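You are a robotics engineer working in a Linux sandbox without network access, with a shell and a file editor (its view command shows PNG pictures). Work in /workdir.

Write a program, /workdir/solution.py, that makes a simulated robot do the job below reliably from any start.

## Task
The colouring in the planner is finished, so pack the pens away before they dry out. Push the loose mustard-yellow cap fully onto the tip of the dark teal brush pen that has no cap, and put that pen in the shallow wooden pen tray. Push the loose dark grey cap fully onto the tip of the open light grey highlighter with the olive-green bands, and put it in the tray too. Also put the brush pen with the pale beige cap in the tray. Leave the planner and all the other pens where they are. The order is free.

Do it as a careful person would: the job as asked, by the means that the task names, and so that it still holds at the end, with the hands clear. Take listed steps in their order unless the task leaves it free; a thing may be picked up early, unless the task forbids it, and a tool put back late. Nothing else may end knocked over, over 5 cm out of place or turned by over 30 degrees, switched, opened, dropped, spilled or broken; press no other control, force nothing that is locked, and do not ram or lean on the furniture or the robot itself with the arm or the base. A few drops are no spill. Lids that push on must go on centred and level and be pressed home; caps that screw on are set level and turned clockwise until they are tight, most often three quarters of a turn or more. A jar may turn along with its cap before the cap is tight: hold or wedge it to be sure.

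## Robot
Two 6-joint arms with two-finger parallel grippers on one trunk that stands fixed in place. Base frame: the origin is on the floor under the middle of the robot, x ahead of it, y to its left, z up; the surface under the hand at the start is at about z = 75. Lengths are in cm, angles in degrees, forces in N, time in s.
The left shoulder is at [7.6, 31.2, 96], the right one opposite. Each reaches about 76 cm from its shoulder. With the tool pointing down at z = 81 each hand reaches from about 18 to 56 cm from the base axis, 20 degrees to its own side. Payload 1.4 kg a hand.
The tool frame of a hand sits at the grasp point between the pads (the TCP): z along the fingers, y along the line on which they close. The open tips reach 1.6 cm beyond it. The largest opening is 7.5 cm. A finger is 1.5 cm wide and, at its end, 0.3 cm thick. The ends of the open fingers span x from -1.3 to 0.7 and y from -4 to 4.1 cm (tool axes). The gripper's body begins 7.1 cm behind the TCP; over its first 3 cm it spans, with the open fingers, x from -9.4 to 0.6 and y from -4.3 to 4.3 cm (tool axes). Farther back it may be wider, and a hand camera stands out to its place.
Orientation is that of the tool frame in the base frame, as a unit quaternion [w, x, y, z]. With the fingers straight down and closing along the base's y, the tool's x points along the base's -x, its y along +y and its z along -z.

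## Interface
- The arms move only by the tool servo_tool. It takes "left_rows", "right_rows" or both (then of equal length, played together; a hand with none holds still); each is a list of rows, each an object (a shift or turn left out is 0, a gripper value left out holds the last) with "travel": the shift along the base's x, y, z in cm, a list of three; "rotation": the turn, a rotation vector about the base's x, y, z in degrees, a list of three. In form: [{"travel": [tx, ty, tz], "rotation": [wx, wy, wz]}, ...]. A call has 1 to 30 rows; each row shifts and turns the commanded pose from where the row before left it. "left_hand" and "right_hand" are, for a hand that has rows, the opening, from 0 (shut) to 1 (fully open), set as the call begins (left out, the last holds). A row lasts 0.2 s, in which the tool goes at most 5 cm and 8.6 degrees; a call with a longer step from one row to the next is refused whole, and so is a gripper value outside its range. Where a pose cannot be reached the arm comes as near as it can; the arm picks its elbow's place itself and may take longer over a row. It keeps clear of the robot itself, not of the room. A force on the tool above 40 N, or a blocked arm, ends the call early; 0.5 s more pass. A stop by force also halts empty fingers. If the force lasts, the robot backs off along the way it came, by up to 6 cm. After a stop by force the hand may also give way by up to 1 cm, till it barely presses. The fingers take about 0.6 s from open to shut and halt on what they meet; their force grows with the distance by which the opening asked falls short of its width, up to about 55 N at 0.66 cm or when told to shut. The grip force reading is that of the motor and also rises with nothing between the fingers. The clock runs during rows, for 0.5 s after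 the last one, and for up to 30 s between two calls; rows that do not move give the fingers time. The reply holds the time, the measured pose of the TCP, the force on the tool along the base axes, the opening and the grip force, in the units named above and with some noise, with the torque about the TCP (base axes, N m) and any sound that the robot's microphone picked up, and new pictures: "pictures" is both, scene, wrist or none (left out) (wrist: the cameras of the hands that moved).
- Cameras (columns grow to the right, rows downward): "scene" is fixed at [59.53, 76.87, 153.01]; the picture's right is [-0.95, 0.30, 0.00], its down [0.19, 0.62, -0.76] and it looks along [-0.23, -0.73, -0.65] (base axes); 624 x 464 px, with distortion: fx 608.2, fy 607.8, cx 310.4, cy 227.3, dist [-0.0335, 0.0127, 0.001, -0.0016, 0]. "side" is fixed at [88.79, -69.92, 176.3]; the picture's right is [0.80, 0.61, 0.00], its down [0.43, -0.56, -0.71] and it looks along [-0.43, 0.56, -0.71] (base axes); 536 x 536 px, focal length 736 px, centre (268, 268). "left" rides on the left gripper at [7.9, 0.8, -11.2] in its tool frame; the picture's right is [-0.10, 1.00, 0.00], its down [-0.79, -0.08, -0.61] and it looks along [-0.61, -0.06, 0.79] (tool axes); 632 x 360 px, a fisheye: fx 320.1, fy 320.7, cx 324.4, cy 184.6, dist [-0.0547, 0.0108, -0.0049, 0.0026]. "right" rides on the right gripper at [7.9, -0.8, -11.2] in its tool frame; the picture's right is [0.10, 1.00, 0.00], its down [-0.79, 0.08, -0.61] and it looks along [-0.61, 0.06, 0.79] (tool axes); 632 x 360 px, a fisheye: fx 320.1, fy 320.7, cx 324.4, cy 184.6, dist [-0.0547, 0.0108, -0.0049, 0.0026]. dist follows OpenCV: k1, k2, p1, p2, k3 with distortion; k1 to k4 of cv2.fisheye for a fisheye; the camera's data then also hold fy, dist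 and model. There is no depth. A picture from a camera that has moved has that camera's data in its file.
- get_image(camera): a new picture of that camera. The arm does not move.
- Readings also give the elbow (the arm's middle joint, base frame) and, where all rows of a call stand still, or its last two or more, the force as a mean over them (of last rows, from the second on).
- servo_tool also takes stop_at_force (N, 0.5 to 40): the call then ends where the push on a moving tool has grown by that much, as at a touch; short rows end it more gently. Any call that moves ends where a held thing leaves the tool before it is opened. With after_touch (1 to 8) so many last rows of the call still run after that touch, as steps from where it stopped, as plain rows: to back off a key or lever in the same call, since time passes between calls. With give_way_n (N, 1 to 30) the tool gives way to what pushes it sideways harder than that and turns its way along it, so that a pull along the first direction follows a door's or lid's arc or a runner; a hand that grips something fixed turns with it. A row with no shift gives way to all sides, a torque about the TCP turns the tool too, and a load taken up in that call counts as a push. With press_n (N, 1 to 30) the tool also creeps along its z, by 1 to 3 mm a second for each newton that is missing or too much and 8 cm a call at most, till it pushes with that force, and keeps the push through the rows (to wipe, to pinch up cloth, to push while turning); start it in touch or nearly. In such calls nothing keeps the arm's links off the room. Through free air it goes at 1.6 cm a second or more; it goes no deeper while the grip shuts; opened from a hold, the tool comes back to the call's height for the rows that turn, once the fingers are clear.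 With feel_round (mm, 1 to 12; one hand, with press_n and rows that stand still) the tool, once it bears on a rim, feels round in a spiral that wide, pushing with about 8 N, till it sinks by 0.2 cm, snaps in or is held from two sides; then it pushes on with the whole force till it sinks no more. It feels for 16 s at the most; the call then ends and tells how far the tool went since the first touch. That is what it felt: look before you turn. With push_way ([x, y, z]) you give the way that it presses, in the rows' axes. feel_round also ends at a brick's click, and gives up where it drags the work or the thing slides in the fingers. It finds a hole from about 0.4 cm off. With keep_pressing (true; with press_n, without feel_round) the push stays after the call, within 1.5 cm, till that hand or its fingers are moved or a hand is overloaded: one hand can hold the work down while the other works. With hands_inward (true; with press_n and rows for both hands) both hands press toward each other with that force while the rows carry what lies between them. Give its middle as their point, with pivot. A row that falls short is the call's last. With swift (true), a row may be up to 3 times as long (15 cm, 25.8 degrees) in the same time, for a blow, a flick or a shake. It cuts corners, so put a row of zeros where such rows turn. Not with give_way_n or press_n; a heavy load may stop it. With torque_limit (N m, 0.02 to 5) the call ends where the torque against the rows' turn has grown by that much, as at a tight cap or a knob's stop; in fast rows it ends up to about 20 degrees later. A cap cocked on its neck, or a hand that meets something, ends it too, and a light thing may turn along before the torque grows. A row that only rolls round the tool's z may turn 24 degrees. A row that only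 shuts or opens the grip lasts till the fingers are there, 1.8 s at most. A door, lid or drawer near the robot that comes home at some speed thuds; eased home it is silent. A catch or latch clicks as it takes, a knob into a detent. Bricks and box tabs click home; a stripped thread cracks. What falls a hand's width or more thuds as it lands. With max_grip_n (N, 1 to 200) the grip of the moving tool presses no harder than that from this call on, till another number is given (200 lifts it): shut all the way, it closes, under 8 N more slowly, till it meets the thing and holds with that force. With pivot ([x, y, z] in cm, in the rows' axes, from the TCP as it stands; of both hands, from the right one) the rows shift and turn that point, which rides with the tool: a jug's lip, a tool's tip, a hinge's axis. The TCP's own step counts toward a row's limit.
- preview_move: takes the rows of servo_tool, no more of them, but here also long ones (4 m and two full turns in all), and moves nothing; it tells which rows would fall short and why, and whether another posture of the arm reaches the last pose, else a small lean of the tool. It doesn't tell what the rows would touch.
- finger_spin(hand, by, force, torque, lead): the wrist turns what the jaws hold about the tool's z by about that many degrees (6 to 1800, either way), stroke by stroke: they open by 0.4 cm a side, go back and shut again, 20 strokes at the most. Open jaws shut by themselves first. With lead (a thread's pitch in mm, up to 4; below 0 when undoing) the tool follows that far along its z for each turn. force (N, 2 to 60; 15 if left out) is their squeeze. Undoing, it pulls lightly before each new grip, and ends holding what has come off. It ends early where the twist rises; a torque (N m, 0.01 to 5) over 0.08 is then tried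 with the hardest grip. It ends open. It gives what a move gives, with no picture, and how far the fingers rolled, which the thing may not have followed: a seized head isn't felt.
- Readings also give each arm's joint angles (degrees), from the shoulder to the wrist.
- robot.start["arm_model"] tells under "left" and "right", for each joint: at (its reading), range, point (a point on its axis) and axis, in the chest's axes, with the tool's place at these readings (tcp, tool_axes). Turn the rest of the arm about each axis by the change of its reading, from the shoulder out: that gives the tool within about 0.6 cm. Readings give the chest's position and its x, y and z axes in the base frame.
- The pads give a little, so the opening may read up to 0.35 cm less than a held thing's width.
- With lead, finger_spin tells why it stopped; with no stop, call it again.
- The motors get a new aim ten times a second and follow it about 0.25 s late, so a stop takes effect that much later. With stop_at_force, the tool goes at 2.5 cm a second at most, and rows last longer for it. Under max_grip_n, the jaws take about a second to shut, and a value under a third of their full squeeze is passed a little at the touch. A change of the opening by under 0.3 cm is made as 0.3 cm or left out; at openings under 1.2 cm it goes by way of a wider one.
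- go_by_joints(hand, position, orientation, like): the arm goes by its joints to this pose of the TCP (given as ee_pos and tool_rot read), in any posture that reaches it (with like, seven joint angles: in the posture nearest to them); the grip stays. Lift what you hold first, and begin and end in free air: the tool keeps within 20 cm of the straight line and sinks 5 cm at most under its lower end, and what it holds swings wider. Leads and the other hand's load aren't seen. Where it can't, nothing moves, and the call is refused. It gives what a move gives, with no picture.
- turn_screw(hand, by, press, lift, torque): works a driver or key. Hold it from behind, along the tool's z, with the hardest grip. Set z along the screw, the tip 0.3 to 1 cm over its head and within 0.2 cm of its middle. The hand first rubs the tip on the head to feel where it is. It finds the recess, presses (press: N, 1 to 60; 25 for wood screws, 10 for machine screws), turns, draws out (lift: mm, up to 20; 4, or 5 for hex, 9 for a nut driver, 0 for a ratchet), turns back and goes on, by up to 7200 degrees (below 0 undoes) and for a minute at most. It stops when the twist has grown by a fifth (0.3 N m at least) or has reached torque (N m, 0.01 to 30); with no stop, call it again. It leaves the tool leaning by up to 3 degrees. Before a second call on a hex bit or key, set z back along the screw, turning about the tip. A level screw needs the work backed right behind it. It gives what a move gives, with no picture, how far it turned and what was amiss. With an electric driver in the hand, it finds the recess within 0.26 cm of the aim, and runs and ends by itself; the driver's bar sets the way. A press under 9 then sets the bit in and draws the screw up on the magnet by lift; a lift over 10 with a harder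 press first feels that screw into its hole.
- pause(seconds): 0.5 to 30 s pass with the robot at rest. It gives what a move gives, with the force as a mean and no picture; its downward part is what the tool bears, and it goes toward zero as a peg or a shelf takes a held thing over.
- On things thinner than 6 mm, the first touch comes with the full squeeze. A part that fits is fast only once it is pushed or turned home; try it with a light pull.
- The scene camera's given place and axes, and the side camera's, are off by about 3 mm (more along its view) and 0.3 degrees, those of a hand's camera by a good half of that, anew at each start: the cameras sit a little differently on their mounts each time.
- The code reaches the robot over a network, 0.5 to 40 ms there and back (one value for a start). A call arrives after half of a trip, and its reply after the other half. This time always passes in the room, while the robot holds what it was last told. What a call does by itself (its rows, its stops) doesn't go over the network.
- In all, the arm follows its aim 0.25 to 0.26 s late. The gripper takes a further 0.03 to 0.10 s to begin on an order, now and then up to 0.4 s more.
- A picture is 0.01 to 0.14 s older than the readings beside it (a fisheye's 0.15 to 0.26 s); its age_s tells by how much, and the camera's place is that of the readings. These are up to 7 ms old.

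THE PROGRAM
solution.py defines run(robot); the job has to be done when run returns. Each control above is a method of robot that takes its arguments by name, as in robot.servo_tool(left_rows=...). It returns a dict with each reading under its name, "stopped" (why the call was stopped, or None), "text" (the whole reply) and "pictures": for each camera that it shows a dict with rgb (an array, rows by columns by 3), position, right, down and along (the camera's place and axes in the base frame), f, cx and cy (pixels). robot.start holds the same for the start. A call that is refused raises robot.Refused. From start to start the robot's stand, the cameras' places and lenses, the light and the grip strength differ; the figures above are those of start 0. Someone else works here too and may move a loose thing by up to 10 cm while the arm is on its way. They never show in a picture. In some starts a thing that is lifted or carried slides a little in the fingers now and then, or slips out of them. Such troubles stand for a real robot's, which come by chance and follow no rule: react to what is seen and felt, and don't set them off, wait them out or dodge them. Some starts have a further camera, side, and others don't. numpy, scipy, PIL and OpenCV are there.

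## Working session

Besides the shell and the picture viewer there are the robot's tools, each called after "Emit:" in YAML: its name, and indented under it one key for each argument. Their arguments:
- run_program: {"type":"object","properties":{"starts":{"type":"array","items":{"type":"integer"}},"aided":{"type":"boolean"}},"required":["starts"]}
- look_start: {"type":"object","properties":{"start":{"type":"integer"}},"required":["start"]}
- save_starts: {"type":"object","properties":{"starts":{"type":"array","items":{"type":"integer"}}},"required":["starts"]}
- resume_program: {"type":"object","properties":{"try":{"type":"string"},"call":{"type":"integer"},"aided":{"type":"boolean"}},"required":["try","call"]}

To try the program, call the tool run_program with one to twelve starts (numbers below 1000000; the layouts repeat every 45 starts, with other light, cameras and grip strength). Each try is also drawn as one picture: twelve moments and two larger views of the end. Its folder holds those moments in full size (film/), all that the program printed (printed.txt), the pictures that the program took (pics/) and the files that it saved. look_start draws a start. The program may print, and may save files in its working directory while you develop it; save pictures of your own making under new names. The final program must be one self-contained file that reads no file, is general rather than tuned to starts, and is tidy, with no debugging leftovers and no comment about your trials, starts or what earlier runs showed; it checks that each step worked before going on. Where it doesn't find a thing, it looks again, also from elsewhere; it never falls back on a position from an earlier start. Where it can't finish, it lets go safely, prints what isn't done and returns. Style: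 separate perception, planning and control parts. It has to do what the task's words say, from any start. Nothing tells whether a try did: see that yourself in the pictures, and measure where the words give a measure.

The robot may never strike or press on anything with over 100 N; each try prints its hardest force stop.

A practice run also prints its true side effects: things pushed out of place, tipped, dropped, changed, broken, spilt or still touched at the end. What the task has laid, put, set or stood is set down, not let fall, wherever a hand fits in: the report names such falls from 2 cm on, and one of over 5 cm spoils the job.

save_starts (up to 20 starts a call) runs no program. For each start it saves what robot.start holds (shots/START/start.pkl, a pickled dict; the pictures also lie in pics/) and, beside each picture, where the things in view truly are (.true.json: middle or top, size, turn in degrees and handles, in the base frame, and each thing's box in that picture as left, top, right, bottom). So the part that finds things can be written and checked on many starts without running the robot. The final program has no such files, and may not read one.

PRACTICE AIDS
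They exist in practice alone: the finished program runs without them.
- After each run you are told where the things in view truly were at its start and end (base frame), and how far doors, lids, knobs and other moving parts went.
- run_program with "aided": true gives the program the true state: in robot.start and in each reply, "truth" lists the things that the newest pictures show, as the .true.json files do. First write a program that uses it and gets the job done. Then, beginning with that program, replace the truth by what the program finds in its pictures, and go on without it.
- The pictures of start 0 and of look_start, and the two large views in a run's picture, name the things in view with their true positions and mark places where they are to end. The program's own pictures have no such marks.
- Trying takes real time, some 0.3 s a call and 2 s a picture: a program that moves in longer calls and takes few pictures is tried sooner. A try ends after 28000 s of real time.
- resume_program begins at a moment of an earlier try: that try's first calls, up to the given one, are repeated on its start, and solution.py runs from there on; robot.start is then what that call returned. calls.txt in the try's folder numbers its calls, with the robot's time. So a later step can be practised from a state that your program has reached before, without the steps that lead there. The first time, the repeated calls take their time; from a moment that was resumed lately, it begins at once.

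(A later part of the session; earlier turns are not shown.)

```bash
cd /workdir; cat -n src/d_planning.py | cut -c3- 
```

```text
   1	
   2	
   3	# ======================================================================
   4	# Planning
   5	# ======================================================================
   6	
   7	HOVER = 4.3
   8	CLEAR_Z = TABLE_Z + 4.4
   9	TIP_X, TIP_Z = 0.72, 1.57
  10	ROLLS = np.array([-10.0, -5.0, 0.0, 5.0, 10.0])  # the more a hand rolls, the higher up one finger meets a lying thing
  11	REGRIP_COST = 4.0
  12	
  13	
  14	def holding_pose(held, rod, roll):
  15	    """The TCP and tool axes that bring a rod in the hand to this place, with the hand rolled about it."""
  16	    fingers = unit(UP - held.way * held.way[2])
  17	    tool = hand_axes(rod.way, roll) @ np.array([held.way, np.cross(fingers, held.way), fingers])
  18	    return rod.front - tool @ held.front, tool
  19	
  20	
  21	def to_base(tcp, tool, points):
  22	    return tcp[..., None, :] + points @ np.swapaxes(tool, -1, -2)
  23	
  24	
  25	def fingertips(tcp, tool, opening):
  26	    return to_base(tcp, tool, np.transpose(grid([-TIP_X, TIP_X], np.array([-1, 1]) * (opening / 2 + 0.15), [TIP_Z])))
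  27	
  28	
  29	def lowest(tcp, tool, held, opening):
  30	    """The height of the lowest point of a hand and its load."""
  31	    low = (to_base(tcp, tool, HAND_BALLS[:, :3])[..., 2] - HAND_BALLS[:, 3]).min(-1)
  32	    low = np.minimum(low, fingertips(tcp, tool, opening)[..., 2].min(-1))
  33	    return low if held is None else np.minimum(low, held.carried(tcp, tool).spine(2)[..., 2].min(-1) - held.kind.radius)
  34	
  35	
  36	def figure(kin, q, held):
  37	    """Centres and radii of balls round an arm and its load."""
  38	    if held is None:
  39	        return kin.body(q), BODY_RADII
  40	    return np.concatenate([kin.body(q), held.carried(*kin.pose(q)).spine(9)], -2), np.r_[BODY_RADII, np.full(9, 0.8)]
  41	
  42	
  43	def gap_between(centres, radii, others, other_radii):
  44	    gaps = norm(centres[..., :, None, :] - others[..., None, :, :]) - radii[:, None] - other_radii
  45	    return gaps.min((-1, -2))
  46	
  47	
  48	def gap_to_platform(centres, radii):
  49	    """How far balls stay from the space round the robot's platform that the servo keeps them out of."""
  50	    return (norm(np.maximum(np.maximum(PLATFORM[0] - centres, centres - PLATFORM[1]), 0)) - radii).min(-1) - 0.8
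  51	
  52	
  53	def gap_to_room(scene, centres, radii, ignoring=None):
  54	    """How far balls stay from the robot's platform and from caps that stand upright."""
  55	    gap = gap_to_platform(centres, radii)
  56	    for rod in scene.rods.values():
  57	        if rod.standing and rod.kind is not ignoring:
  58	            gap = np.minimum(gap, (norm(centres - rod.at(rod.kind.length - 0.5)) - radii).min(-1) - 1.2)
  59	    return gap
  60	
  61	
  62	def penalty(value, least, weight):
  63	    """A cost that rises as a margin shrinks, and is endless below the least one allowed."""
  64	    return np.where(value > least, weight / np.maximum(value, least), np.inf)
  65	
  66	
  67	def posture_cost(scene, kin, tcp, tool, held):
  68	    """How near each pose brings a hand and its load to the arm's limits and to the room; endless if too near."""
  69	    margin = np.minimum(kin.margin(kin.joints(tcp, tool)), kin.margin(kin.joints(tcp + HOVER * UP, tool)))
  70	    cost, fine = np.full(margin.shape, np.inf), margin > 3
  71	    centres, radii = to_base(tcp[fine], tool[fine], HAND_BALLS[:, :3]), HAND_BALLS[:, 3].copy()
  72	    radii[:FINGER_BALLS] += 0.7
  73	    gaps = [(centres[..., 2] - radii)[..., FINGER_BALLS:].min(-1) - Tray.RIM_Z]
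  74	    for lift in (0, HOVER):
  75	        gaps.append(gap_to_room(scene, centres + lift * UP, radii, held and held.kind))
  76	        if held:
  77	            gaps.append(gap_to_platform(to_base(tcp[fine] + lift * UP, tool[fine], held.spine(4)), held.kind.radius))
  78	    cost[fine] = penalty(margin[fine] - 2, 1, 8) + penalty(np.min(gaps, 0), 0.6, 1.5)
  79	    return cost
  80	
  81	
  82	def reach(scene, kin, held, places):
  83	    """For a rod in the hand and each of an array of resting places: the cost, and the hand's best roll."""
  84	    rolls = np.arange(-180.0, 180, 10) if places.standing else ROLLS
  85	    tcp, tool = holding_pose(held, Rod(held.kind, places.front[:, None], places.way[:, None]), rolls)
  86	    cost = posture_cost(scene, kin, tcp, tool, held) + (0 if places.standing else np.abs(rolls / 6.5) ** 3)
  87	    room = np.maximum(scene.room(places.at(held.pad_place), held.kind), 0.2)
  88	    return cost.min(1) + 1 / room + 10 * np.maximum(1.3 - room, 0), rolls[cost.argmin(1)]
  89	
  90	
  91	def resting_pose(scene, held, place, roll):
  92	    """The pose of a hand whose load is at a resting place, with the fingertips not below the floor."""
  93	    tcp, tool = holding_pose(held, place, roll)
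  94	    tips = fingertips(tcp, tool, 2 * held.kind.radius)[:, 2].min()
  95	    return tcp + max(scene.floor(place.middle) - tips, 0) * UP, tool
  96	
  97	
  98	def resting_places(scene, kind, middles, ways):
  99	    """Places for a lying rod, and the least room along each."""
 100	    middles = middles * [1, 1, 0] + (scene.floor(middles) + kind.radius)[:, None] * UP
 101	    places = Rod(kind, middles + ways * kind.length / 2, ways)
 102	    return places, scene.room(places.spine(int(kind.length) + 1), kind).min(1)
 103	
 104	
 105	def staging_places(scene, rod, upright):
 106	    """Free places at which to put a thing down for another grip, and a cost for each."""
 107	    kind = rod.kind
 108	    x, y, heading = grid(np.arange(20, 52, 2), np.arange(-38, 39, 2), [0] if upright else np.arange(0, 360, 20))
 109	    if upright:
 110	        places = Rod(kind, np.c_[x, y, np.full(len(x), TABLE_Z)], np.tile(DOWN, (len(x), 1)))
 111	        room = np.where(scene.tray.inside(places.front) < 0, scene.room(places.front, kind) - 1.5, 0)
 112	    else:
 113	        places, room = resting_places(scene, kind, np.c_[x, y, 0 * x], direction(heading))
 114	    cost = penalty(np.minimum(room, 4), 1.7, 4) + 0.02 * norm(places.middle - rod.middle) + 3 * upright
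 115	    free = np.isfinite(cost)
 116	    return places.pick(free), cost[free]
 117	
 118	
 119	def tray_places(scene, kind):
 120	    """Free places for a pen in the tray, and a cost for each that spreads three pens evenly."""
 121	    tray, wall = scene.tray, -Tray.INNER[1]
 122	    slots = wall + (tray.edge - wall) * np.array([0.22, 0.5, 0.78])
 123	    slack = np.clip(Tray.INNER[0] - kind.length / 2 - 1.5, 0, 2)
 124	    along, across, sense = grid(np.unique([-slack, 0, slack]), np.linspace(slots[0] - 0.7, slots[2] + 0.7, 21), [-1, 1])
 125	    places, _ = resting_places(scene, kind, tray.point(along, across, 0), sense[:, None] * tray.axes[0])
 126	    room = scene.room(places.along(np.linspace(2.5, kind.length - 2.5, 7)), kind).min(1)
 127	    return places, penalty(room, 0.9, 1) + 3 * np.abs(across[:, None] - slots).min(1) + 0.1 * np.abs(along)
 128	
 129	
 130	def dipped(place, end, shift):
 131	    """A pen over its place, shifted toward its front (end 1) or its rear (-1), with that end dipped to the floor."""
 132	    half, way = place.kind.length / 2, unit(place.way - 0.085 * end * UP)
 133	    middle = place.middle + end * shift * place.way + (half * abs(way[2]) + 0.15) * UP
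 134	    return Rod(place.kind, middle + half * way, way)
 135	
 136	
 137	@dataclass
 138	class Hold:
 139	    """A way to take a thing: the arm, the thing's place in the hand, and a cost for the hand's lean."""
 140	
 141	    arm: object
 142	    held: Rod
 143	    cost: float
 144	
 145	
 146	def holds_for(arms, kind, upright):
 147	    """The holds worth trying."""
 148	    for arm in arms:
 149	        if upright:
 150	            for lean in (50, 60):
 151	                way = direction(0, lean)
 152	                yield Hold(arm, Rod(kind, 0.8 * UP + (kind.length - 0.55) * way, way), (lean - 50) / 20)
 153	            continue
 154	        backs = {kind.grip, kind.length / 2} | ({0.7 * kind.length} if kind.length > 10 else set())
 155	        for back, sense, lean in zip(*grid(sorted(backs), [1, -1], [-33, -24, -12, 0, 12])):
 156	            way = direction(0, lean)
 157	            depth = TIP_Z + (TIP_X * abs(way[2]) - kind.radius) / way[0]
 158	            yield Hold(arm, Rod(kind, depth * UP + back * sense * way, sense * way), (lean / 30) ** 2)
 159	
 160	
 161	def capping_cost(held, pair):
 162	    """How well a hold suits pushing the cap on: the front must be free, and on the camera's side of the hand."""
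 163	    back = held.pad_place
 164	    least, most = (pair.depth + 0.85, held.kind.grip + 1.2) if held.kind is pair.pen else (1.9, held.kind.length)
 165	    fits = held.kind in (pair.pen, pair.cap) and held.way[0] > 0 and held.way[2] > -0.45 and least < back < most
 166	    return 2 * abs(back - held.kind.grip) if fits else np.inf
 167	
 168	
 169	@dataclass
 170	class Step:
 171	    """The next hold for a thing.  With `places` it is to be put down again; `onward` is the cost from each."""
 172	
 173	    cost: float
 174	    hold: Hold
 175	    places: Rod = None
 176	    onward: np.ndarray = None
 177	
 178	
 179	class Routes:
 180	    """What it costs to take a resting thing with each hold, where it is and at each place where it could be put."""
 181	
 182	    def __init__(self, scene, arms, rod, scatter):
 183	        self.scene, self.holds = scene, list(holds_for(arms, rod.kind, rod.standing))
 184	        self.places, self.place_cost = staging_places(scene, rod, rod.standing)
 185	        self.now = scatter(self.costs(rod.as_array)[:, 0] + [hold.cost for hold in self.holds])
 186	        self.staged = None
 187	
 188	    def costs(self, places):
 189	        return np.array([reach(self.scene, hold.arm.kin, hold.held, places)[0] for hold in self.holds])
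 190	
 191	    def best(self, wish):
 192	        """The first step of the cheapest route to a hold, each of which `wish` gives a cost."""
 193	        goal = value = np.array([wish(hold) for hold in self.holds])
 194	        onward = None
 195	        if (self.now + goal).min() > REGRIP_COST + 2 and len(self.place_cost):
 196	            if self.staged is None:
 197	                self.staged = self.costs(self.places)
 198	            leaning = np.array([hold.cost for hold in self.holds])
 199	            for _ in range(2):
 200	                onward = (self.staged + (value + leaning)[:, None]).min(0) + self.place_cost + REGRIP_COST
 201	                value = np.minimum(goal, (self.staged + onward).min(1))
 202	        best = (self.now + value).argmin()
 203	        staging = (self.places, onward) if value[best] < goal[best] else ()
 204	        return Step(self.now[best] + value[best], self.holds[best], *staging)
 205	
 206	
 207	MEETING_ROLLS = np.arange(-70.0, 71, 10)
 208	PUSH = 18.0
 209	MOST_LAG = 9.4  # the servo takes an arm for blocked whose TCP is much farther behind its aim
 210	STAND_OFF = 2.5
 211	
 212	
 213	@dataclass
 214	class Meeting:
 215	    """Where pen and cap are brought together: the pen's tip, its direction, and the rolls of both hands.
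 216	    The pen's hand has role 0, the cap's has role 1."""
 217	
 218	    tip: np.ndarray
 219	    way: np.ndarray
 220	    rolls: tuple
 221	
 222	    def push(self, role):
 223	        return self.way * (1 - 2 * role)
 224	
 225	    def pose(self, held, role, gap=0.0):
 226	        """A hand's pose with its load's front this far short of the meeting point."""
 227	        return holding_pose(held, Rod(held.kind, self.tip - gap * self.push(role), self.push(role)), self.rolls[role])
 228	
 229	
 230	def pushing_cost(scene, arm, meeting, role, gap):
 231	    """The cost of each of an array of meetings for one arm: its limits, the strain of the push,
 232	    the height, and whether its camera sees the meeting against bare wood."""
 233	    kin, (tcp, tool) = arm.kin, meeting.pose(arm.held, role, gap)
 234	    q = kin.joints(tcp, tool)
 235	    cost = np.full(q.shape[:-1], np.inf)
 236	    fine = kin.margin(q) > 6
 237	    tcp, tool, q = tcp[fine], tool[fine], q[fine]
 238	    way, tip = (np.broadcast_to(v, fine.shape + (3,))[fine] for v in (meeting.push(role), meeting.tip))
 239	    aim = q + kin.strain(q, PUSH * way, tip)
 240	    aimed = kin.pose(aim)
 241	    eye = to_base(tcp + gap * way, tool, np.array([[7.9, 0, -11.2]]))
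 242	    rays = tip[:, None] + np.array([-4.0, -2, 0, 2, 4])[:, None] * way[:, None] - eye
 243	    behind = eye + rays * (TABLE_Z - eye[..., 2:]) / np.minimum(rays[..., 2:], -1e-3)
 244	    ends = tcp, tcp - (STAND_OFF + 1 - gap) * role * way
 245	    cost[fine] = (np.maximum(*[posture_cost(scene, kin, end, tool, arm.held) for end in ends])
 246	                  + penalty(kin.margin(aim), 3, 6) + penalty(MOST_LAG - norm(aimed[0] - tcp), 0.1, 2)
 247	                  + penalty(gap_to_room(scene, to_base(*aimed, HAND_BALLS[:, :3]), HAND_BALLS[:, 3]), 1.2, 2)
 248	                  + penalty(np.minimum(*[lowest(end, tool, arm.held, 3.0) for end in ends]) - Tray.RIM_Z, 1.0, 1)
 249	                  + (np.abs(aim - q).max(-1) / 16) ** 4 + np.clip(1.5 - scene.room(behind), 0, 1.5).sum(-1))
 250	    return cost
 251	
 252	
 253	def plan_meeting(scene, arms, pair, scatter):
 254	    """The best meeting for the pen's arm and the cap's arm, or None."""
 255	    x, y, z, heading, rise = grid(np.arange(22, 47, 3), np.arange(-30, 31, 3), TABLE_Z + np.array([4.6, 7]),
 256	                                  np.arange(0, 360, 15), [-15, 0, 15])
 257	    free = ~scene.tray.taken(np.c_[x, y, z])
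 258	    tips, ways, gaps = np.c_[x, y, z][free], direction(heading, rise)[free], (0.0, -pair.depth)
 259	    place_cost = scatter(0.3 * (tips[:, 2] - TABLE_Z) + np.maximum(2.5 - scene.room(tips), 0))
 260	    everywhere = Meeting(tips[:, None], ways[:, None], (MEETING_ROLLS,) * 2)
 261	    costs = [pushing_cost(scene, arm, everywhere, role, gaps[role]) for role, arm in enumerate(arms)]
 262	
 263	    sample = Meeting(np.zeros(3), direction(0), (MEETING_ROLLS[:, None], MEETING_ROLLS[None]))
 264	    hands = [to_base(*sample.pose(arm.held, role, gaps[role]), HAND_BALLS[:, :3]) for role, arm in enumerate(arms)]
 265	    apart = np.abs(MEETING_ROLLS[:, None] + MEETING_ROLLS)
 266	    together = penalty(gap_between(hands[0], HAND_BALLS[:, 3], hands[1], HAND_BALLS[:, 3]), 0.3, 1)
 267	    together += np.where(apart >= 50, ((apart - 90) / 25) ** 2, np.inf)
 268	
 269	    usable = np.flatnonzero(np.isfinite(costs[0].min(1) + costs[1].min(1)))
 270	    total = (costs[0] + place_cost[:, None])[usable, :, None] + costs[1][usable, None] + together
 271	    ranked = np.argsort(total, axis=None)[:min(3000, np.isfinite(total).sum())]
 272	    meetings = (Meeting(tips[usable[place]], ways[usable[place]], (MEETING_ROLLS[first], MEETING_ROLLS[second]))
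 273	                for place, first, second in zip(*np.unravel_index(ranked, total.shape)))
 274	    meetings = itertools.islice((meeting for meeting in meetings if arms_stay_apart(arms, meeting, gaps)), 60)
 275	    return next((meeting for meeting in meetings if arms_get_there(scene, arms, meeting)), None)
 276	
 277	
 278	def arms_stay_apart(arms, meeting, gaps):
 279	    """Whether the arms keep clear of each other at a meeting, and so do the poses that they aim for in the push."""
 280	    bodies = []
 281	    for role, arm in enumerate(arms):
 282	        q = arm.kin.joints(*meeting.pose(arm.held, role, gaps[role]))
 283	        strain = arm.kin.strain(q, PUSH * meeting.push(role), meeting.tip)
 284	        bodies.append(arm.kin.body(q + np.array([0, 0.65, 1.0])[:, None] * strain)[:, FINGER_BALLS:])
 285	    radii = BODY_RADII[FINGER_BALLS:]
 286	    return (gap_between(bodies[0], radii, bodies[1], radii) > [1.0, 0.6, 0.2]).all()
 287	
 288	
 289	def arms_get_there(scene, arms, meeting):
 290	    """Whether there is a way to a meeting for the pen's arm, and then one for the cap's."""
 291	    arms = [copy.copy(arm) for arm in arms]
 292	    for role, arm in enumerate(arms):
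 293	        goal = arm.kin.joints(*meeting.pose(arm.held, role, role * STAND_OFF))
 294	        if plan_path(scene, arm, arms[1 - role], goal) is None:
 295	            return False
 296	        arm.q = goal
 297	    return True
 298	
 299	
 300	def waiting_pose(arm):
 301	    """A pose at the arm's own side, out of the other's way; a load stays low over the table."""
 302	    tcp, tool = np.array([31.0, 42.0 * arm.sign, TABLE_Z + 18]), hand_axes(direction(180 + 10 * arm.sign))
 303	    if arm.held:
 304	        tcp[2] += CLEAR_Z - lowest(tcp, tool, arm.held, arm.opening)
 305	    return tcp, tool
 306	
 307	
 308	DETOURS = sorted(np.transpose(grid([0, 3, 6, 10, -4], [0, 2.5, 6, 11], [0, 6, 12])), key=lambda d: np.abs(d) @ [1, 2, 1])
 309	
 310	
 311	def plan_path(scene, arm, other, goal):
 312	    """Joint angles that lead an arm to `goal` above the things on the table, or None.  The joints turn evenly,
 313	    on a detour outward, upward or to the arm's own side where something is in the way; only near its ends
 314	    may the path be as tight as they are."""
 315	    kin = arm.kin
 316	    length = max(np.abs(goal - arm.q).max() / 6, norm(kin.pose(goal)[0] - arm.pose[0]) / 2.5)
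 317	    share = np.linspace(0, 1, int(length) + 3)[:, None]
 318	    plain, tool = kin.pose(arm.q + share * (goal - arm.q))
 319	    ways = np.stack(np.broadcast_arrays(unit((plain - kin.foot) * [1, 1, 0]), UP, [0, arm.sign, 0]), -1)
 320	    obstacle = figure(other.kin, other.q, other.held)
 321	    if gap_between(*figure(kin, goal, arm.held), *obstacle) < 0.3:
 322	        return None
 323	    for detour in DETOURS:
 324	        tcp = plain + np.sin(np.pi * share) * (ways @ detour)
 325	        tcp[:, 2] += np.maximum(CLEAR_Z - lowest(tcp, tool, arm.held, arm.opening), 0)
 326	        path = kin.joints(tcp, tool)
 327	        balls = figure(kin, path, arm.held)
 328	        slack = np.array([gap_to_room(scene, *balls) - 1.2, gap_between(*balls, *obstacle) - 2.5, kin.margin(path) / 3 - 1])
 329	        near_ends = [slack[:, [end]] - 0.15 + 0.25 * norm(tcp - tcp[end]) for end in (0, -1)]
 330	        if (slack >= np.minimum(np.minimum(*near_ends), 0)).all():
 331	            return np.vstack([path, goal])
 332	    return None
```

```bash
cd /workdir; cat -n src/e_control.py | cut -c3- 
```

```text
   1	
   2	
   3	# ======================================================================
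   4	# Control
   5	# ======================================================================
   6	
   7	FULL_OPENING = 7.5
   8	OVERSHOOT = 0.5
   9	DRAG = np.array([0.28, 0.62, 0.31, 0.3, 0.32, 0.28])  # by which friction keeps each joint behind its aim
  10	
  11	
  12	class Trouble(Exception):
  13	    """A step did not work out; the table has to be looked at again."""
  14	
  15	
  16	class Arm:
  17	    """One arm: its measured joint angles `q`, its commanded ones `aim`, and the rod that it holds, in tool axes.
  18	    A joint comes to rest short of its aim by `bias`, and by `drag` against the way that it moved."""
  19	
  20	    def __init__(self, start, side):
  21	        self.side, self.sign = side, 1 if side == "left" else -1
  22	        self.kin, self.held = Kinematics(start, side), None
  23	        self.read(start)
  24	        self.aim, self.bias, self.drag, self.lessons = self.q, np.zeros(6), DRAG, 0
  25	
  26	    def read(self, reply):
  27	        tool = Rotation.from_quat(np.roll(reply[self.side + "_tool_rot"], -1)).as_matrix()
  28	        self.q = self.kin.read_joints(np.array(reply[self.side + "_ee_pos"]), tool)
  29	        self.opening = reply[self.side + "_grip_width"]
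  30	
  31	    @property
  32	    def pose(self):
  33	        return self.kin.pose(self.q)
  34	
  35	    @property
  36	    def load(self):
  37	        return self.held.carried(*self.pose)
  38	
  39	    @property
  40	    def grips(self):
  41	        return -0.45 < self.opening - 2 * self.held.kind.radius < 0.55
  42	
  43	    def sight_load(self, view):
  44	        """Note by the hand's own view how its load now sits.  Gives whether the view shows that."""
  45	        fit = fit_held(self.held, view)
  46	        if fit.good:
  47	            self.held = fit.rod.in_hand(*self.pose)
  48	        return fit.good
  49	
  50	    def learn(self, goal, way):
  51	        """Correct bias and drag by what a short move missed; most so in a new posture."""
  52	        gain, self.lessons = max(0.6 - 0.1 * self.lessons, 0.3), self.lessons + 1
  53	        self.bias = np.clip(self.bias + gain * (goal - self.q), -2, 2)
  54	        self.drag = np.clip(self.drag + gain / 3 * (goal - self.q) * way, 0.7 * DRAG, 1.5 * DRAG)
  55	
  56	    def regain_aim(self):
  57	        """In free air: correct an aim of which track was lost at a stop.  Gives whether it was."""
  58	        astray = np.abs(self.aim - self.q).max() > 2
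  59	        if astray:
  60	            self.aim, self.bias = self.q, np.zeros(6)
  61	        return astray
  62	
  63	    def rows(self, path, pace):
  64	        """Servo rows that take the commanded pose through these joint angles, each within a pace and a swing."""
  65	        tcps, tools, _, _ = self.kin.chain(np.vstack([self.aim, path]))
  66	        rows = []
  67	        for shift, spin in zip(np.diff(tcps, axis=0), turn_vector(tools[1:] @ np.swapaxes(tools[:-1], 1, 2))):
  68	            count = int(max(norm(shift) / pace, norm(spin) / 7.5)) + 1
  69	            rows += [{"travel": (shift / count).tolist(), "rotation": (spin / count).tolist()}] * count
  70	        return rows
  71	
  72	
  73	class Rig:
  74	    """Both arms' motions and cameras."""
  75	
  76	    def __init__(self, robot, scene):
  77	        self.robot, self.scene, self.heard = robot, scene, []
  78	        self.arms = Arm(robot.start, "left"), Arm(robot.start, "right")
  79	
  80	    def other(self, arm):
  81	        return self.arms[arm is self.arms[0]]
  82	
  83	    def read(self, reply):
  84	        for arm in self.arms:
  85	            arm.read(reply)
  86	        return reply
  87	
  88	    def play(self, paths, pace=3.5, rest=2, opening=None):
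  89	        """Run the arms' commanded poses along their paths together."""
  90	        rows = {arm: arm.rows(path, pace) for arm, path in paths.items()}
  91	        leads = {arm: arm.aim - arm.q for arm in paths}
  92	        total = max(map(len, rows.values())) + rest
  93	        for first in range(0, total, 30):
  94	            call = {arm.side + "_rows": (own + [{}] * total)[first:min(first + 30, total)] for arm, own in rows.items()}
  95	            if opening is not None:
  96	                call.update({arm.side + "_hand": opening / FULL_OPENING for arm in paths})
  97	            try:
  98	                reply = self.read(self.robot.servo_tool(**call))
  99	            except self.robot.Refused as refusal:
 100	                reply = {"stopped": str(refusal)}
 101	            self.heard += str(reply.get("heard") or "").split()
 102	            if reply["stopped"] or "out of reach" in reply["text"]:
 103	                for arm in paths:
 104	                    arm.aim = arm.q if reply["stopped"] else arm.q + leads[arm]
 105	                raise Trouble(f"a move was cut short: {reply['stopped'] or 'out of reach'}")
 106	        for arm, path in paths.items():
 107	            arm.aim = path[-1]
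 108	
 109	    def check_grips(self):
 110	        """Make sure that whatever is meant to be held still is."""
 111	        lost = [arm for arm in self.arms if arm.held and not arm.grips]
 112	        names = " and the ".join(arm.held.kind.name for arm in lost)
 113	        for arm in lost:
 114	            arm.held = None
 115	        if lost:
 116	            raise Trouble(f"the {names} is not properly between the fingers")
 117	
 118	    def set_fingers(self, arm, opening):
 119	        self.play({arm: [arm.aim]}, rest=3, opening=opening)
 120	
 121	    def let_go(self, arm, wider):
 122	        width, arm.held = max(2 * arm.held.kind.radius, arm.opening), None
 123	        self.set_fingers(arm, width + wider)
 124	
 125	    def travel(self, arm, tcp, tool, opening=None):
 126	        """Bring a hand to a pose over the things on the table."""
 127	        goal = arm.kin.joints(tcp, tool)
 128	        for _ in range(2):
 129	            path = plan_path(self.scene, arm, self.other(arm), goal) if arm.kin.margin(goal) > 0 else None
 130	            if path is None:
 131	                raise Trouble(f"the {arm.side} hand has no free way")
 132	            self.play({arm: path}, opening=opening)
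 133	            self.check_grips()
 134	            arm.lessons = 0
 135	            if not arm.regain_aim():
 136	                return
 137	        raise Trouble(f"the {arm.side} hand fell short")
 138	
 139	    def glide(self, arm, tcp, tool, tries=1, tolerance=0.06, opening=None, pace=0.8):
 140	        """Move a hand straight to a pose, aiming each joint beyond its friction.  Gives how far off it ends."""
 141	        for _ in range(tries):
 142	            start, attitude = arm.pose
 143	            share = np.linspace(0, 1, int(norm(tcp - start) / pace) + 2)[:, None]
 144	            path = arm.kin.joints(start + share * (tcp - start), turn(share * turn_vector(tool @ attitude.T)) @ attitude)
 145	            if arm.kin.margin(path[-1]) < 0:
 146	                raise Trouble(f"the {arm.side} hand is at the end of its reach")
 147	            way = np.sign(path[-1] - arm.q) * (np.abs(path[-1] - arm.q) > 0.04)
 148	            aims = path + way * arm.drag
 149	            self.play({arm: np.vstack([aims, *[aims[-1]] * 3, path[-1]]) + arm.bias}, rest=0, opening=opening)
 150	            arm.learn(path[-1], way)
 151	            self.check_grips()
 152	            if norm(arm.pose[0] - tcp) < tolerance:
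 153	                break
 154	        return arm.pose[0] - tcp
 155	
 156	    def touch(self, arm, tcp, tool, pace=0.8):
 157	        """Glide toward a pose from which something may keep the hand; nothing is learnt from falling short."""
 158	        learnt = arm.bias, arm.drag, arm.lessons
 159	        off = self.glide(arm, tcp, tool, pace=pace)
 160	        arm.bias, arm.drag, arm.lessons = learnt
 161	        return off
 162	
 163	    def land(self, arm, tcp, tool):
 164	        """Lower a hand gently till it bears on something at about this pose.  Gives how far above that it stays."""
 165	        return self.touch(arm, tcp - OVERSHOOT * UP, tool, pace=0.3)[2] - OVERSHOOT
 166	
 167	    def shift(self, arm, by):
 168	        tcp, tool = arm.pose
 169	        return self.touch(arm, tcp + by, tool)
 170	
 171	    def stand_by(self, arm):
 172	        """Take a hand to its waiting pose; if the other hand bars the way, that one goes first."""
 173	        other, (tcp, tool) = self.other(arm), waiting_pose(arm)
 174	        if norm(arm.pose[0] - tcp) > 2:
 175	            if plan_path(self.scene, arm, other, arm.kin.joints(tcp, tool)) is None:
 176	                self.travel(other, *waiting_pose(other))
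 177	            self.travel(arm, tcp, tool)
 178	
 179	    def recover(self):
 180	        """After trouble: release what is not properly held, raise both hands, and part them if they are close."""
 181	        for arm in self.arms:
 182	            if arm.held and not arm.grips:
 183	                arm.held = None
 184	            if not arm.held and 0.3 < arm.opening < 5:
 185	                with contextlib.suppress(Trouble):
 186	                    self.set_fingers(arm, arm.opening + 0.8)
 187	        for arm, other in (self.arms, self.arms[::-1]):
 188	            by = max(CLEAR_Z - lowest(*arm.pose, arm.held, arm.opening), 0) * UP
 189	            if gap_between(*figure(arm.kin, arm.q, arm.held), *figure(other.kin, other.q, other.held)) < 4:
 190	                wider = by + 2.5 * unit((arm.pose[0] - other.pose[0]) * [1, 1, 0])
 191	                if np.isfinite(posture_cost(self.scene, arm.kin, (arm.pose[0] + wider)[None], arm.pose[1][None], arm.held)):
 192	                    by = wider
 193	            if norm(by) > 0.5:
 194	                with contextlib.suppress(Trouble):
 195	                    self.shift(arm, by)
 196	
 197	    def look(self, *arms):
 198	        """New views from these hands' cameras, each with the other arm masked."""
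 199	        reply = self.read(self.robot.servo_tool(**{arm.side + "_rows": [{}] for arm in arms}, pictures="wrist"))
 200	        self.check_grips()
 201	        views = [View(reply["pictures"][arm.side], arm.kin, arm.q, arm.opening) for arm in arms]
 202	        for view, other in zip(views, map(self.other, arms)):
 203	            view.hide_fingers(*other.pose, other.opening, 6)
 204	            view.hide_balls(other.kin.body(other.q)[FINGER_BALLS:], BODY_RADII[FINGER_BALLS:])
 205	        return views
```

```bash
cd /workdir; cat -n src/f_job.py | cut -c3- 
```

```text
   1	
   2	
   3	# ======================================================================
   4	# The job
   5	# ======================================================================
   6	
   7	# The left hand's places for looking the table over, as (TCP, heading, roll, lean); the right hand's are mirrored.
   8	SURVEY = (((25, 30, 97), 180, 0, 5), ((38, 26, 96), 180, 0, 0), ((33, 6, 95), 170, 0, 0),
   9	          ((33, -14, 86), 30, -50, 0), ((34, 24, 89), 110, 0, 0), ((47, 22, 91), 175, 0, -15), ((34, 20, 89), 250, 0, 0))
  10	SURVEY_SHIFTS = ((0, 0, 0), (0, 5, -3), (1, 2, -4), (0, 10, -2))
  11	ATTEMPTS = 6
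  12	ROUNDS = 2
  13	HARDEST_PUSH = 24.0
  14	EARLY = 0.65  # a hand that lands this far above its place has met something else first
  15	
  16	
  17	class Handling:
  18	    """Taking a thing and putting it down, each checked by sight and feel."""
  19	
  20	    def __init__(self, rig, scene):
  21	        self.rig, self.scene = rig, scene
  22	
  23	    def hover(self, arm, held, place, opening=None):
  24	        """Bring a hand over the pose in which its load is at a resting place.  Gives the hand's roll."""
  25	        (cost,), (roll,) = reach(self.scene, arm.kin, held, place.as_array)
  26	        if not np.isfinite(cost):
  27	            raise Trouble(f"the {place.kind.name} is out of the {arm.side} hand's reach there")
  28	        tcp, tool = resting_pose(self.scene, held, place, roll)
  29	        self.rig.stand_by(self.rig.other(arm))
  30	        self.rig.travel(arm, tcp + HOVER * UP, tool, opening)
  31	        return roll
  32	
  33	    def spot(self, arm, kind):
  34	        """Look closely at a resting thing and note just where it is."""
  35	        refine, least = (recognise_patch, 2 * SURE) if kind in self.scene.jumbled else (recognise, SURE)
  36	        rod, sureness = refine(self.scene.rods.pop(kind), self.rig.look(arm))
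  37	        if sureness < least:
  38	            raise Trouble(f"the {kind.name} does not show where it was")
  39	        self.scene.rods[kind] = rod
  40	        return rod
  41	
  42	    def get_down(self, arm, tcp, tool):
  43	        if self.rig.land(arm, tcp, tool) > EARLY:
  44	            raise Trouble(f"the {arm.side} hand does not get down to its place")
  45	
  46	    def straddle(self, arm, held, rod, roll):
  47	        """Lower the open fingers on both sides of a thing.  Gives its place in the hand."""
  48	        tcp, tool = resting_pose(self.scene, held, rod, roll)
  49	        opening = np.clip(2 * self.scene.room(rod.at(held.pad_place), rod.kind) - 1.3, 2.0, 3.2)
  50	        self.rig.glide(arm, tcp + 1.5 * UP, tool, tries=2, tolerance=0.15, opening=opening)
  51	        if rod.standing:
  52	            self.rig.glide(arm, tcp, tool, tries=2, tolerance=0.15)
  53	        elif rod.kind in self.scene.jumbled:
  54	            self.rig.touch(arm, tcp, tool, pace=0.3)
  55	        else:
  56	            self.get_down(arm, tcp, tool)
  57	        return rod.in_hand(tcp, tool)
  58	
  59	    def wedge_in(self, arm, held, rod, roll):
  60	        """Get the fingers on both sides of a cap that is hemmed in: set them down shut beyond one of its ends,
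  61	        open them, and slide them along it.  Gives its place in the hand."""
  62	        scene, kind = self.scene, rod.kind
  63	        rod = resting_places(scene, kind, rod.middle[None], unit(rod.way * [1, 1, 0])[None])[0].pick(0)
  64	        tcp, tool = resting_pose(scene, held, rod, roll)
  65	        ends = rod.at([-2.2, kind.length + 2.2])
  66	        room = scene.tray.inside(ends) if scene.tray.taken(rod.middle) else scene.room(ends, kind)
  67	        start = tcp + rod.at([-1.4, kind.length + 1.4])[room.argmax()] - rod.at(held.pad_place)
  68	        self.rig.glide(arm, start + 2.4 * UP, tool, opening=0.0)
  69	        self.rig.glide(arm, start + 1.5 * UP, tool, tries=3, tolerance=0.1)
  70	        self.get_down(arm, start, tool)
  71	        self.rig.set_fingers(arm, 2.6)
  72	        self.rig.touch(arm, tcp, tool, pace=0.4)
  73	        self.get_down(arm, tcp, tool)
  74	        return rod.in_hand(tcp, tool)
  75	
  76	    def take(self, hold):
  77	        rig, scene, arm, held, kind = self.rig, self.scene, hold.arm, hold.held, hold.held.kind
  78	        roll = self.hover(arm, held, scene.rods[kind], FULL_OPENING)
  79	        tcp, tool = resting_pose(scene, held, self.spot(arm, kind), roll)
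  80	        rig.glide(arm, tcp + 2.2 * UP, tool, tries=2, tolerance=0.15, opening=5.0)
  81	        rod = self.spot(arm, kind)
  82	        between = (self.wedge_in if scene.hemmed_in(rod) else self.straddle)(arm, held, rod, roll)
  83	        rig.set_fingers(arm, 0.0)
  84	        arm.held = between.centred
  85	        rig.check_grips()
  86	        del scene.rods[kind]
  87	        scene.jumbled.discard(kind)
  88	        rig.shift(arm, HOVER * UP)
  89	        if not arm.sight_load(rig.look(arm)[0]):
  90	            rig.stand_by(arm)
  91	            arm.sight_load(rig.look(arm)[0])
  92	
  93	    def sight_place(self, arm, place):
  94	        """Look at the load, and make sure that its place is still what it was."""
  95	        view = self.rig.look(arm)[0]
  96	        arm.sight_load(view)
  97	        view.hide_balls(arm.load.spine(25), np.full(25, 0.9))
  98	        if self.scene.tray.inside(place.middle) > 0 and not self.scene.tray_stays(view):
  99	            raise Trouble("the tray does not show where it was")
 100	        if not is_bare(view, place):
 101	            raise Trouble(f"the place for the {place.kind.name} is not free")
 102	
 103	    def tuck(self, arm, place, roll):
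 104	        """Dip one end of a pen that only just fits into the tray, and slide it up to the wall,
 105	        so that the other end is sure to clear the rim.  Gives the place that the pen is then over."""
 106	        def pose(end, shift):
 107	            return holding_pose(arm.held, dipped(place, end, shift), roll)
 108	
 109	        end = max((1, -1), key=lambda end: arm.kin.margin(arm.kin.joints(*pose(end, 0))))
 110	        tcp, tool = pose(end, -0.7)
 111	        self.rig.glide(arm, tcp + 1.2 * UP, tool)
 112	        for shift in (-0.7, 0.5):
 113	            self.rig.touch(arm, *pose(end, shift))
 114	        return Rod(place.kind, place.at(-0.45 * end), place.way)
 115	
 116	    def put(self, arm, place):
 117	        rig = self.rig
 118	        roll = self.hover(arm, arm.held, place)
 119	        for height in (2.2, 1.7):
 120	            self.sight_place(arm, place)
 121	            tcp, tool = resting_pose(self.scene, arm.held, place, roll)
 122	            rig.glide(arm, tcp + height * UP, tool, tries=2, tolerance=0.12)
 123	        if 0 < self.scene.tray.inside(place.middle) and place.kind.length > 2 * Tray.INNER[0] - 2:
 124	            place = self.tuck(arm, place, roll)
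 125	            tcp, tool = resting_pose(self.scene, arm.held, place, roll)
 126	        early = rig.land(arm, tcp, tool) > EARLY
 127	        self.scene.rods[place.kind] = place
 128	        rig.let_go(arm, 0.8)
 129	        rig.shift(arm, HOVER * UP)
 130	        rig.set_fingers(arm, FULL_OPENING)
 131	        if early:
 132	            raise Trouble(f"the {place.kind.name} has come to rest sooner than it should")
 133	        self.spot(arm, place.kind)
 134	
 135	
 136	class Capping:
 137	    """Pushing the cap in one hand onto the pen in the other; the pen's hand ends with the capped pen."""
 138	
 139	    def __init__(self, rig, arms, pair, meeting):
 140	        self.rig, self.arms, self.pair, self.meeting = rig, arms, pair, meeting
 141	        self.pen_arm, self.cap_arm = arms
 142	        pen_tcp, cap_tcp = (meeting.pose(arm.held, role)[0] for role, arm in enumerate(arms))
 143	        self.span = (cap_tcp - pen_tcp) @ meeting.way
 144	
 145	    @property
 146	    def overlap(self):
 147	        """How far the pen's tip is inside the cap."""
 148	        pen, cap = self.pen_arm.load, self.cap_arm.load
 149	        return (pen.front - cap.front) @ pen.way
 150	
 151	    @property
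 152	    def miss(self):
 153	        """How far the cap's mouth is off the pen's axis."""
 154	        pen, cap = self.pen_arm.load, self.cap_arm.load
 155	        return norm(np.cross(cap.front - pen.front, pen.way))
 156	
 157	    def sight(self):
 158	        """Note where both cameras show the pen and the cap.  Gives whether they do so plainly."""
 159	        views, depth, plain = self.rig.look(*self.arms), self.overlap, True
 160	        for arm, own, other, covered in zip(self.arms, views, views[::-1], (depth + 0.45, 0.0)):
 161	            if depth < -0.3:
 162	                arm.sight_load(own)
 163	            fit = fit_facing(arm.held, own, other, covered)
 164	            if fit.support > 0.4 and fit.lengths[0] > 0.5:
 165	                arm.held = fit.rod.in_hand(*arm.pose)
 166	            plain &= fit.support > 0.5 and fit.lengths.min() > 0.3
 167	        return plain
 168	
 169	    def cap_pose(self, gap):
 170	        """The pose of the cap's hand with the mouth on the pen's axis, this far before its tip."""
 171	        pen = self.pen_arm.load
 172	        self.meeting = Meeting(pen.front, pen.way, self.meeting.rolls)
 173	        return self.meeting.pose(self.cap_arm.held, 1, gap)
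 174	
 175	    def line_up(self):
 176	        """Bring the cap close before the tip, as true as the cameras tell."""
 177	        for gap in (1.4, 0.65, 0.55, 0.45):
 178	            self.rig.glide(self.cap_arm, *self.cap_pose(gap), tries=3, tolerance=0.2 * gap)
 179	            if self.sight() and gap < 1 and self.miss < 0.25:
 180	                return
 181	
 182	    def slide_to(self, depth):
 183	        """Slide the cap this far over the pen; where its rim catches, draw it back a little and try again."""
 184	        for _ in range(4):
 185	            self.rig.touch(self.cap_arm, *self.cap_pose(-depth))
 186	            if self.overlap > min(depth - 0.5, self.pair.depth - 1.2):
 187	                return True
 188	            self.rig.touch(self.cap_arm, *self.cap_pose(0.45 - self.overlap))
 189	        return False
 190	
 191	    def thread(self):
 192	        """Slide the cap over the pen's tip in short steps.  Gives whether the tip went in."""
 193	        for gap, tries in ((0.3, 3), (0.0, 2), (-0.35, 1), (-0.75, 1)):
 194	            for _ in range(tries):
 195	                (self.rig.glide if gap > 0 else self.rig.touch)(self.cap_arm, *self.cap_pose(gap))
 196	                if self.miss < 0.14:
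 197	                    break
 198	        self.sight()
 199	        if self.miss > 0.42 or self.overlap < 0.3:
 200	            return False
 201	        depths = np.arange(self.pair.depth - 0.2, 1.0, -0.7)[::-1]
 202	        return all(map(self.slide_to, depths)) and self.miss < 0.42
 203	
 204	    def aims(self, rest, force):
 205	        """The arms' aims with which they push toward each other from their postures at rest."""
 206	        return [q + arm.kin.strain(q, force * self.meeting.push(role), self.meeting.tip)
 207	                for role, (arm, q) in enumerate(zip(self.arms, rest))]
 208	
 209	    def bearable(self, rest, force):
 210	        """Whether both arms can push with this force."""
 211	        return all(arm.kin.margin(aim) > 0 and norm(arm.kin.pose(aim)[0] - arm.kin.pose(q)[0]) < MOST_LAG
 212	                   for arm, q, aim in zip(self.arms, rest, self.aims(rest, force)))
 213	
 214	    def press(self, rest, force):
 215	        """Let the hands push toward each other with a force, or pull if it is below 0."""
 216	        self.rig.play({arm: [aim] for arm, aim in zip(self.arms, self.aims(rest, force))}, pace=1.0)
 217	        self.rig.check_grips()
 218	
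 219	    def seat(self):
 220	        """Push harder and harder till the cap snaps home, then try it with a light pull.  Gives whether it is fast."""
 221	        tcp, tool = self.cap_arm.pose
 222	        rest = self.pen_arm.q, self.cap_arm.kin.joints(tcp + (self.pair.depth - self.overlap) * self.meeting.push(1), tool)
 223	        most = max(force for force in np.arange(0, HARDEST_PUSH + 0.1, 0.5) if self.bearable(rest, force))
 224	        self.rig.heard = []
 225	        try:
 226	            for force in np.r_[3, 7, np.arange(10, most, 2), most]:
 227	                self.press(rest, force)
 228	                if self.rig.heard or (force > 5 and self.overlap < self.pair.depth - 0.5):
 229	                    break
 230	            self.press(rest, force / 2)
 231	        finally:
 232	            self.press(rest, 0.0)
 233	        if "snap" not in self.rig.heard:
 234	            return False
 235	        before = self.overlap
 236	        self.press(rest, -2.5)
 237	        parted = before - self.overlap
 238	        self.press(rest, 0.0)
 239	        return parted < 0.7 and "pop" not in self.rig.heard
 240	
 241	    def part(self, gap):
 242	        """Draw the cap's hand straight back along the pen, to about this gap."""
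 243	        for _ in range(3):
 244	            way = self.pen_arm.load.way if self.pen_arm.held else self.meeting.way
 245	            short = self.span + gap - (self.cap_arm.pose[0] - self.pen_arm.pose[0]) @ way
 246	            if short > 0.5:
 247	                self.rig.shift(self.cap_arm, short * way)
 248	
 249	    def carry_out(self):
 250	        rig, pen_arm, cap_arm = self.rig, self.pen_arm, self.cap_arm
 251	        taken = [arm.held for arm in self.arms]
 252	        rig.travel(pen_arm, *self.meeting.pose(pen_arm.held, 0))
 253	        rig.glide(pen_arm, *self.meeting.pose(pen_arm.held, 0), tries=2, tolerance=0.3)
 254	        rig.travel(cap_arm, *self.meeting.pose(cap_arm.held, 1, STAND_OFF))
 255	        try:
 256	            self.sight()
 257	            for _ in range(4):
 258	                self.line_up()
 259	                if self.thread() and self.seat():
 260	                    break
 261	                self.part(1.4)
 262	            else:
 263	                raise Trouble(f"the {self.pair.cap.name} does not go on")
 264	        except Trouble:
 265	            self.part(STAND_OFF)
 266	            raise
 267	        finally:
 268	            for arm, held in zip(self.arms, taken):
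 269	                if arm.held:
 270	                    arm.held = Rod(held.kind, held.at(held.pad_place - arm.held.pad_place), held.way)
 271	        pen_arm.held = Rod(self.pair.capped, pen_arm.held.at(self.pair.depth - self.pair.cap.length), pen_arm.held.way)
 272	        rig.let_go(cap_arm, 2.0)
 273	        rig.shift(cap_arm, -3.5 * cap_arm.pose[1][:, 2])
 274	
 275	
 276	class Job:
 277	    """What to do next, by what is known of the table and what the hands hold."""
 278	
 279	    def __init__(self, robot):
 280	        self.scene = Scene()
 281	        self.rig = Rig(robot, self.scene)
 282	        self.handling = Handling(self.rig, self.scene)
 283	        self.surveys, self.setbacks, self.calibrated, self.stale = 0, 0, False, True
 284	        self.capped, self.chance = set(), np.random.default_rng(0)
 285	
 286	    @property
 287	    def free_arms(self):
 288	        return [arm for arm in self.rig.arms if not arm.held]
 289	
 290	    def holder(self, kind):
 291	        return next((arm for arm in self.rig.arms if arm.held and arm.held.kind is kind), None)
 292	
 293	    def scatter(self, costs):
 294	        """Costs with some chance added after setbacks, so that a plan that fails is not tried for ever."""
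 295	        return costs + self.setbacks * self.chance.random(np.shape(costs))
 296	
 297	    def survey(self):
 298	        """Look the table over with the empty hands, each time from other places."""
 299	        shift, views = SURVEY_SHIFTS[self.surveys % len(SURVEY_SHIFTS)], []
 300	        self.surveys += 1
 301	        for arm in self.free_arms:
 302	            self.rig.stand_by(self.rig.other(arm))
 303	            for tcp, heading, roll, lean in SURVEY:
 304	                tool = hand_axes(direction(heading * arm.sign), roll * arm.sign, lean)
 305	                self.rig.travel(arm, np.add(tcp, shift) * [1, arm.sign, 1], tool, FULL_OPENING)
 306	                views += self.rig.look(arm)
 307	        if not self.calibrated:
 308	            self.calibrated = calibrate(views) > 300
 309	            if not self.calibrated:
 310	                raise Trouble("the hands' views of the table do not agree")
 311	        kinds = [BEIGE_PEN]
 312	        for pair in PAIRS:
 313	            kinds += [pair.capped] if pair in self.capped else [pair.pen, pair.cap]
 314	        if views:
 315	            self.scene.update(TableMap(views), [kind for kind in kinds if not self.holder(kind)])
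 316	        if self.scene.tray is None:
 317	            raise Trouble("the tray is not found")
 318	
 319	    def routes(self, kind):
 320	        if kind not in self.scene.rods:
 321	            raise Trouble(f"the {kind.name} is not found")
 322	        return Routes(self.scene, self.free_arms, self.scene.rods[kind], self.scatter)
 323	
 324	    def put_aside(self, arm, places=None, costs=None):
 325	        """Put a hand's load down at the cheapest of these places, or else at a free one near by."""
 326	        if places is None:
 327	            places, costs = staging_places(self.scene, arm.load, arm.held.way[2] > 0.65)
 328	        costs = self.scatter(costs + reach(self.scene, arm.kin, arm.held, places)[0])
 329	        if not np.isfinite(costs.min(initial=np.inf)):
 330	            raise Trouble(f"there is no place to put the {arm.held.kind.name} down")
 331	        self.handling.put(arm, places.pick(costs.argmin()))
 332	
 333	    def advance(self, step):
 334	        if not np.isfinite(step.cost):
 335	            raise Trouble(f"the {step.hold.held.kind.name} cannot be reached")
 336	        self.handling.take(step.hold)
 337	        if step.places is not None:
 338	            self.put_aside(step.hold.arm, step.places, step.onward)
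 339	
 340	    def cap(self, pair):
 341	        """One step toward a capped pen."""
 342	        arms = self.holder(pair.pen), self.holder(pair.cap)
 343	        unsuited = [arm for arm in self.rig.arms if arm.held and not np.isfinite(capping_cost(arm.held, pair))]
 344	        if unsuited:
 345	            return self.put_aside(unsuited[0])
 346	        if all(arms):
 347	            self.rig.stand_by(arms[1])
 348	            meeting = plan_meeting(self.scene, arms, pair, self.scatter)
 349	            if meeting is None or self.setbacks % 4 == 3:
 350	                self.setbacks += 1
 351	                return self.put_aside(self.chance.choice(arms))
 352	            try:
 353	                return Capping(self.rig, arms, pair, meeting).carry_out()
 354	            finally:
 355	                if self.holder(pair.capped):
 356	                    self.capped.add(pair)
 357	        missing = [kind for kind in (pair.cap, pair.pen) if not self.holder(kind)]
 358	        if any(arms) and missing[0] not in self.scene.rods:
 359	            self.stale = True
 360	            return self.put_aside(arms[0] or arms[1])
 361	        routes = [self.routes(kind) for kind in missing]
 362	        options = [[route.best(lambda hold: capping_cost(hold.held, pair) if hold.arm is arm else np.inf)
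 363	                    for route, arm in zip(routes, order)] for order in (self.free_arms, self.free_arms[::-1])]
 364	        steps = min(options, key=lambda steps: sum(step.cost for step in steps))
 365	        if any(arms) and not np.isfinite(steps[0].cost):
 366	            return self.put_aside(arms[0] or arms[1])
 367	        self.advance(min(steps, key=lambda step: step.places is None))
 368	
 369	    def pack(self, kind):
 370	        """One step toward a capped pen in the tray."""
 371	        strays = [arm for arm in self.rig.arms if arm.held and arm.held.kind is not kind]
 372	        if strays:
 373	            return self.put_aside(strays[0])
 374	        arm, (places, costs) = self.holder(kind), tray_places(self.scene, kind)
 375	
 376	        def packing_cost(hold):
 377	            return (reach(self.scene, hold.arm.kin, hold.held, places)[0] + costs).min()
 378	
 379	        if arm is None:
 380	            self.advance(self.routes(kind).best(packing_cost))
 381	        elif np.isfinite(packing_cost(Hold(arm, arm.held, 0))):
 382	            self.put_aside(arm, places, costs)
 383	        else:
 384	            self.put_aside(arm)
 385	
 386	    def persist(self, done, step=None):
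 387	        """Take steps till something is done, looking the table over anew after each trouble."""
 388	        self.setbacks = 0
 389	        for _ in range(4 * ATTEMPTS):
 390	            try:
 391	                if self.stale:
 392	                    self.rig.recover()
 393	                    self.survey()
 394	                    self.stale = False
 395	                if done():
 396	                    return
 397	                step()
 398	            except Trouble as trouble:
 399	                print(f"Trouble: {trouble}.")
 400	                self.stale, self.setbacks = True, self.setbacks + 1
 401	                if self.setbacks >= ATTEMPTS:
 402	                    return
 403	
 404	    def undone(self):
 405	        """What is left to do, in words."""
 406	        left = [f"the {pair.cap.name} is not on its pen" for pair in PAIRS if pair not in self.capped]
 407	        pens = [pair.capped for pair in PAIRS] + [BEIGE_PEN]
 408	        return left + [f"the {kind.name} is not seen in the tray" for kind in pens if not self.scene.packed(kind)]
 409	
 410	    def work(self):
 411	        """Cap and pack the pens, then empty the hands and look the result over."""
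 412	        for pair in PAIRS:
 413	            self.persist(lambda: pair in self.capped, lambda: self.cap(pair))
 414	            if pair in self.capped:
 415	                self.persist(lambda: self.scene.packed(pair.capped), lambda: self.pack(pair.capped))
 416	        self.persist(lambda: self.scene.packed(BEIGE_PEN), lambda: self.pack(BEIGE_PEN))
 417	        for arm in self.rig.arms:
 418	            self.persist(lambda: not arm.held, lambda: self.put_aside(arm))
 419	        self.stale = True
 420	        self.persist(lambda: True)
 421	
 422	    def withdraw(self):
 423	        """Let go of anything still held, just above the table, and take the hands clear."""
 424	        for arm in self.rig.arms:
 425	            try:
 426	                if arm.held:
 427	                    self.rig.shift(arm, (TABLE_Z - lowest(*arm.pose, arm.held, arm.opening)) * UP)
 428	                    self.rig.let_go(arm, 1.0)
 429	                    self.rig.shift(arm, HOVER * UP)
 430	                self.rig.stand_by(arm)
 431	            except Trouble as trouble:
 432	                print(f"Trouble: {trouble}.")
 433	
 434	
 435	def run(robot):
 436	    job = Job(robot)
 437	    for _ in range(ROUNDS):
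 438	        job.work()
 439	        if not job.undone():
 440	            break
 441	    job.withdraw()
 442	    print("Not done: " + "; ".join(job.undone()) + "." if job.undone() else "All three pens lie capped in the tray.")
```

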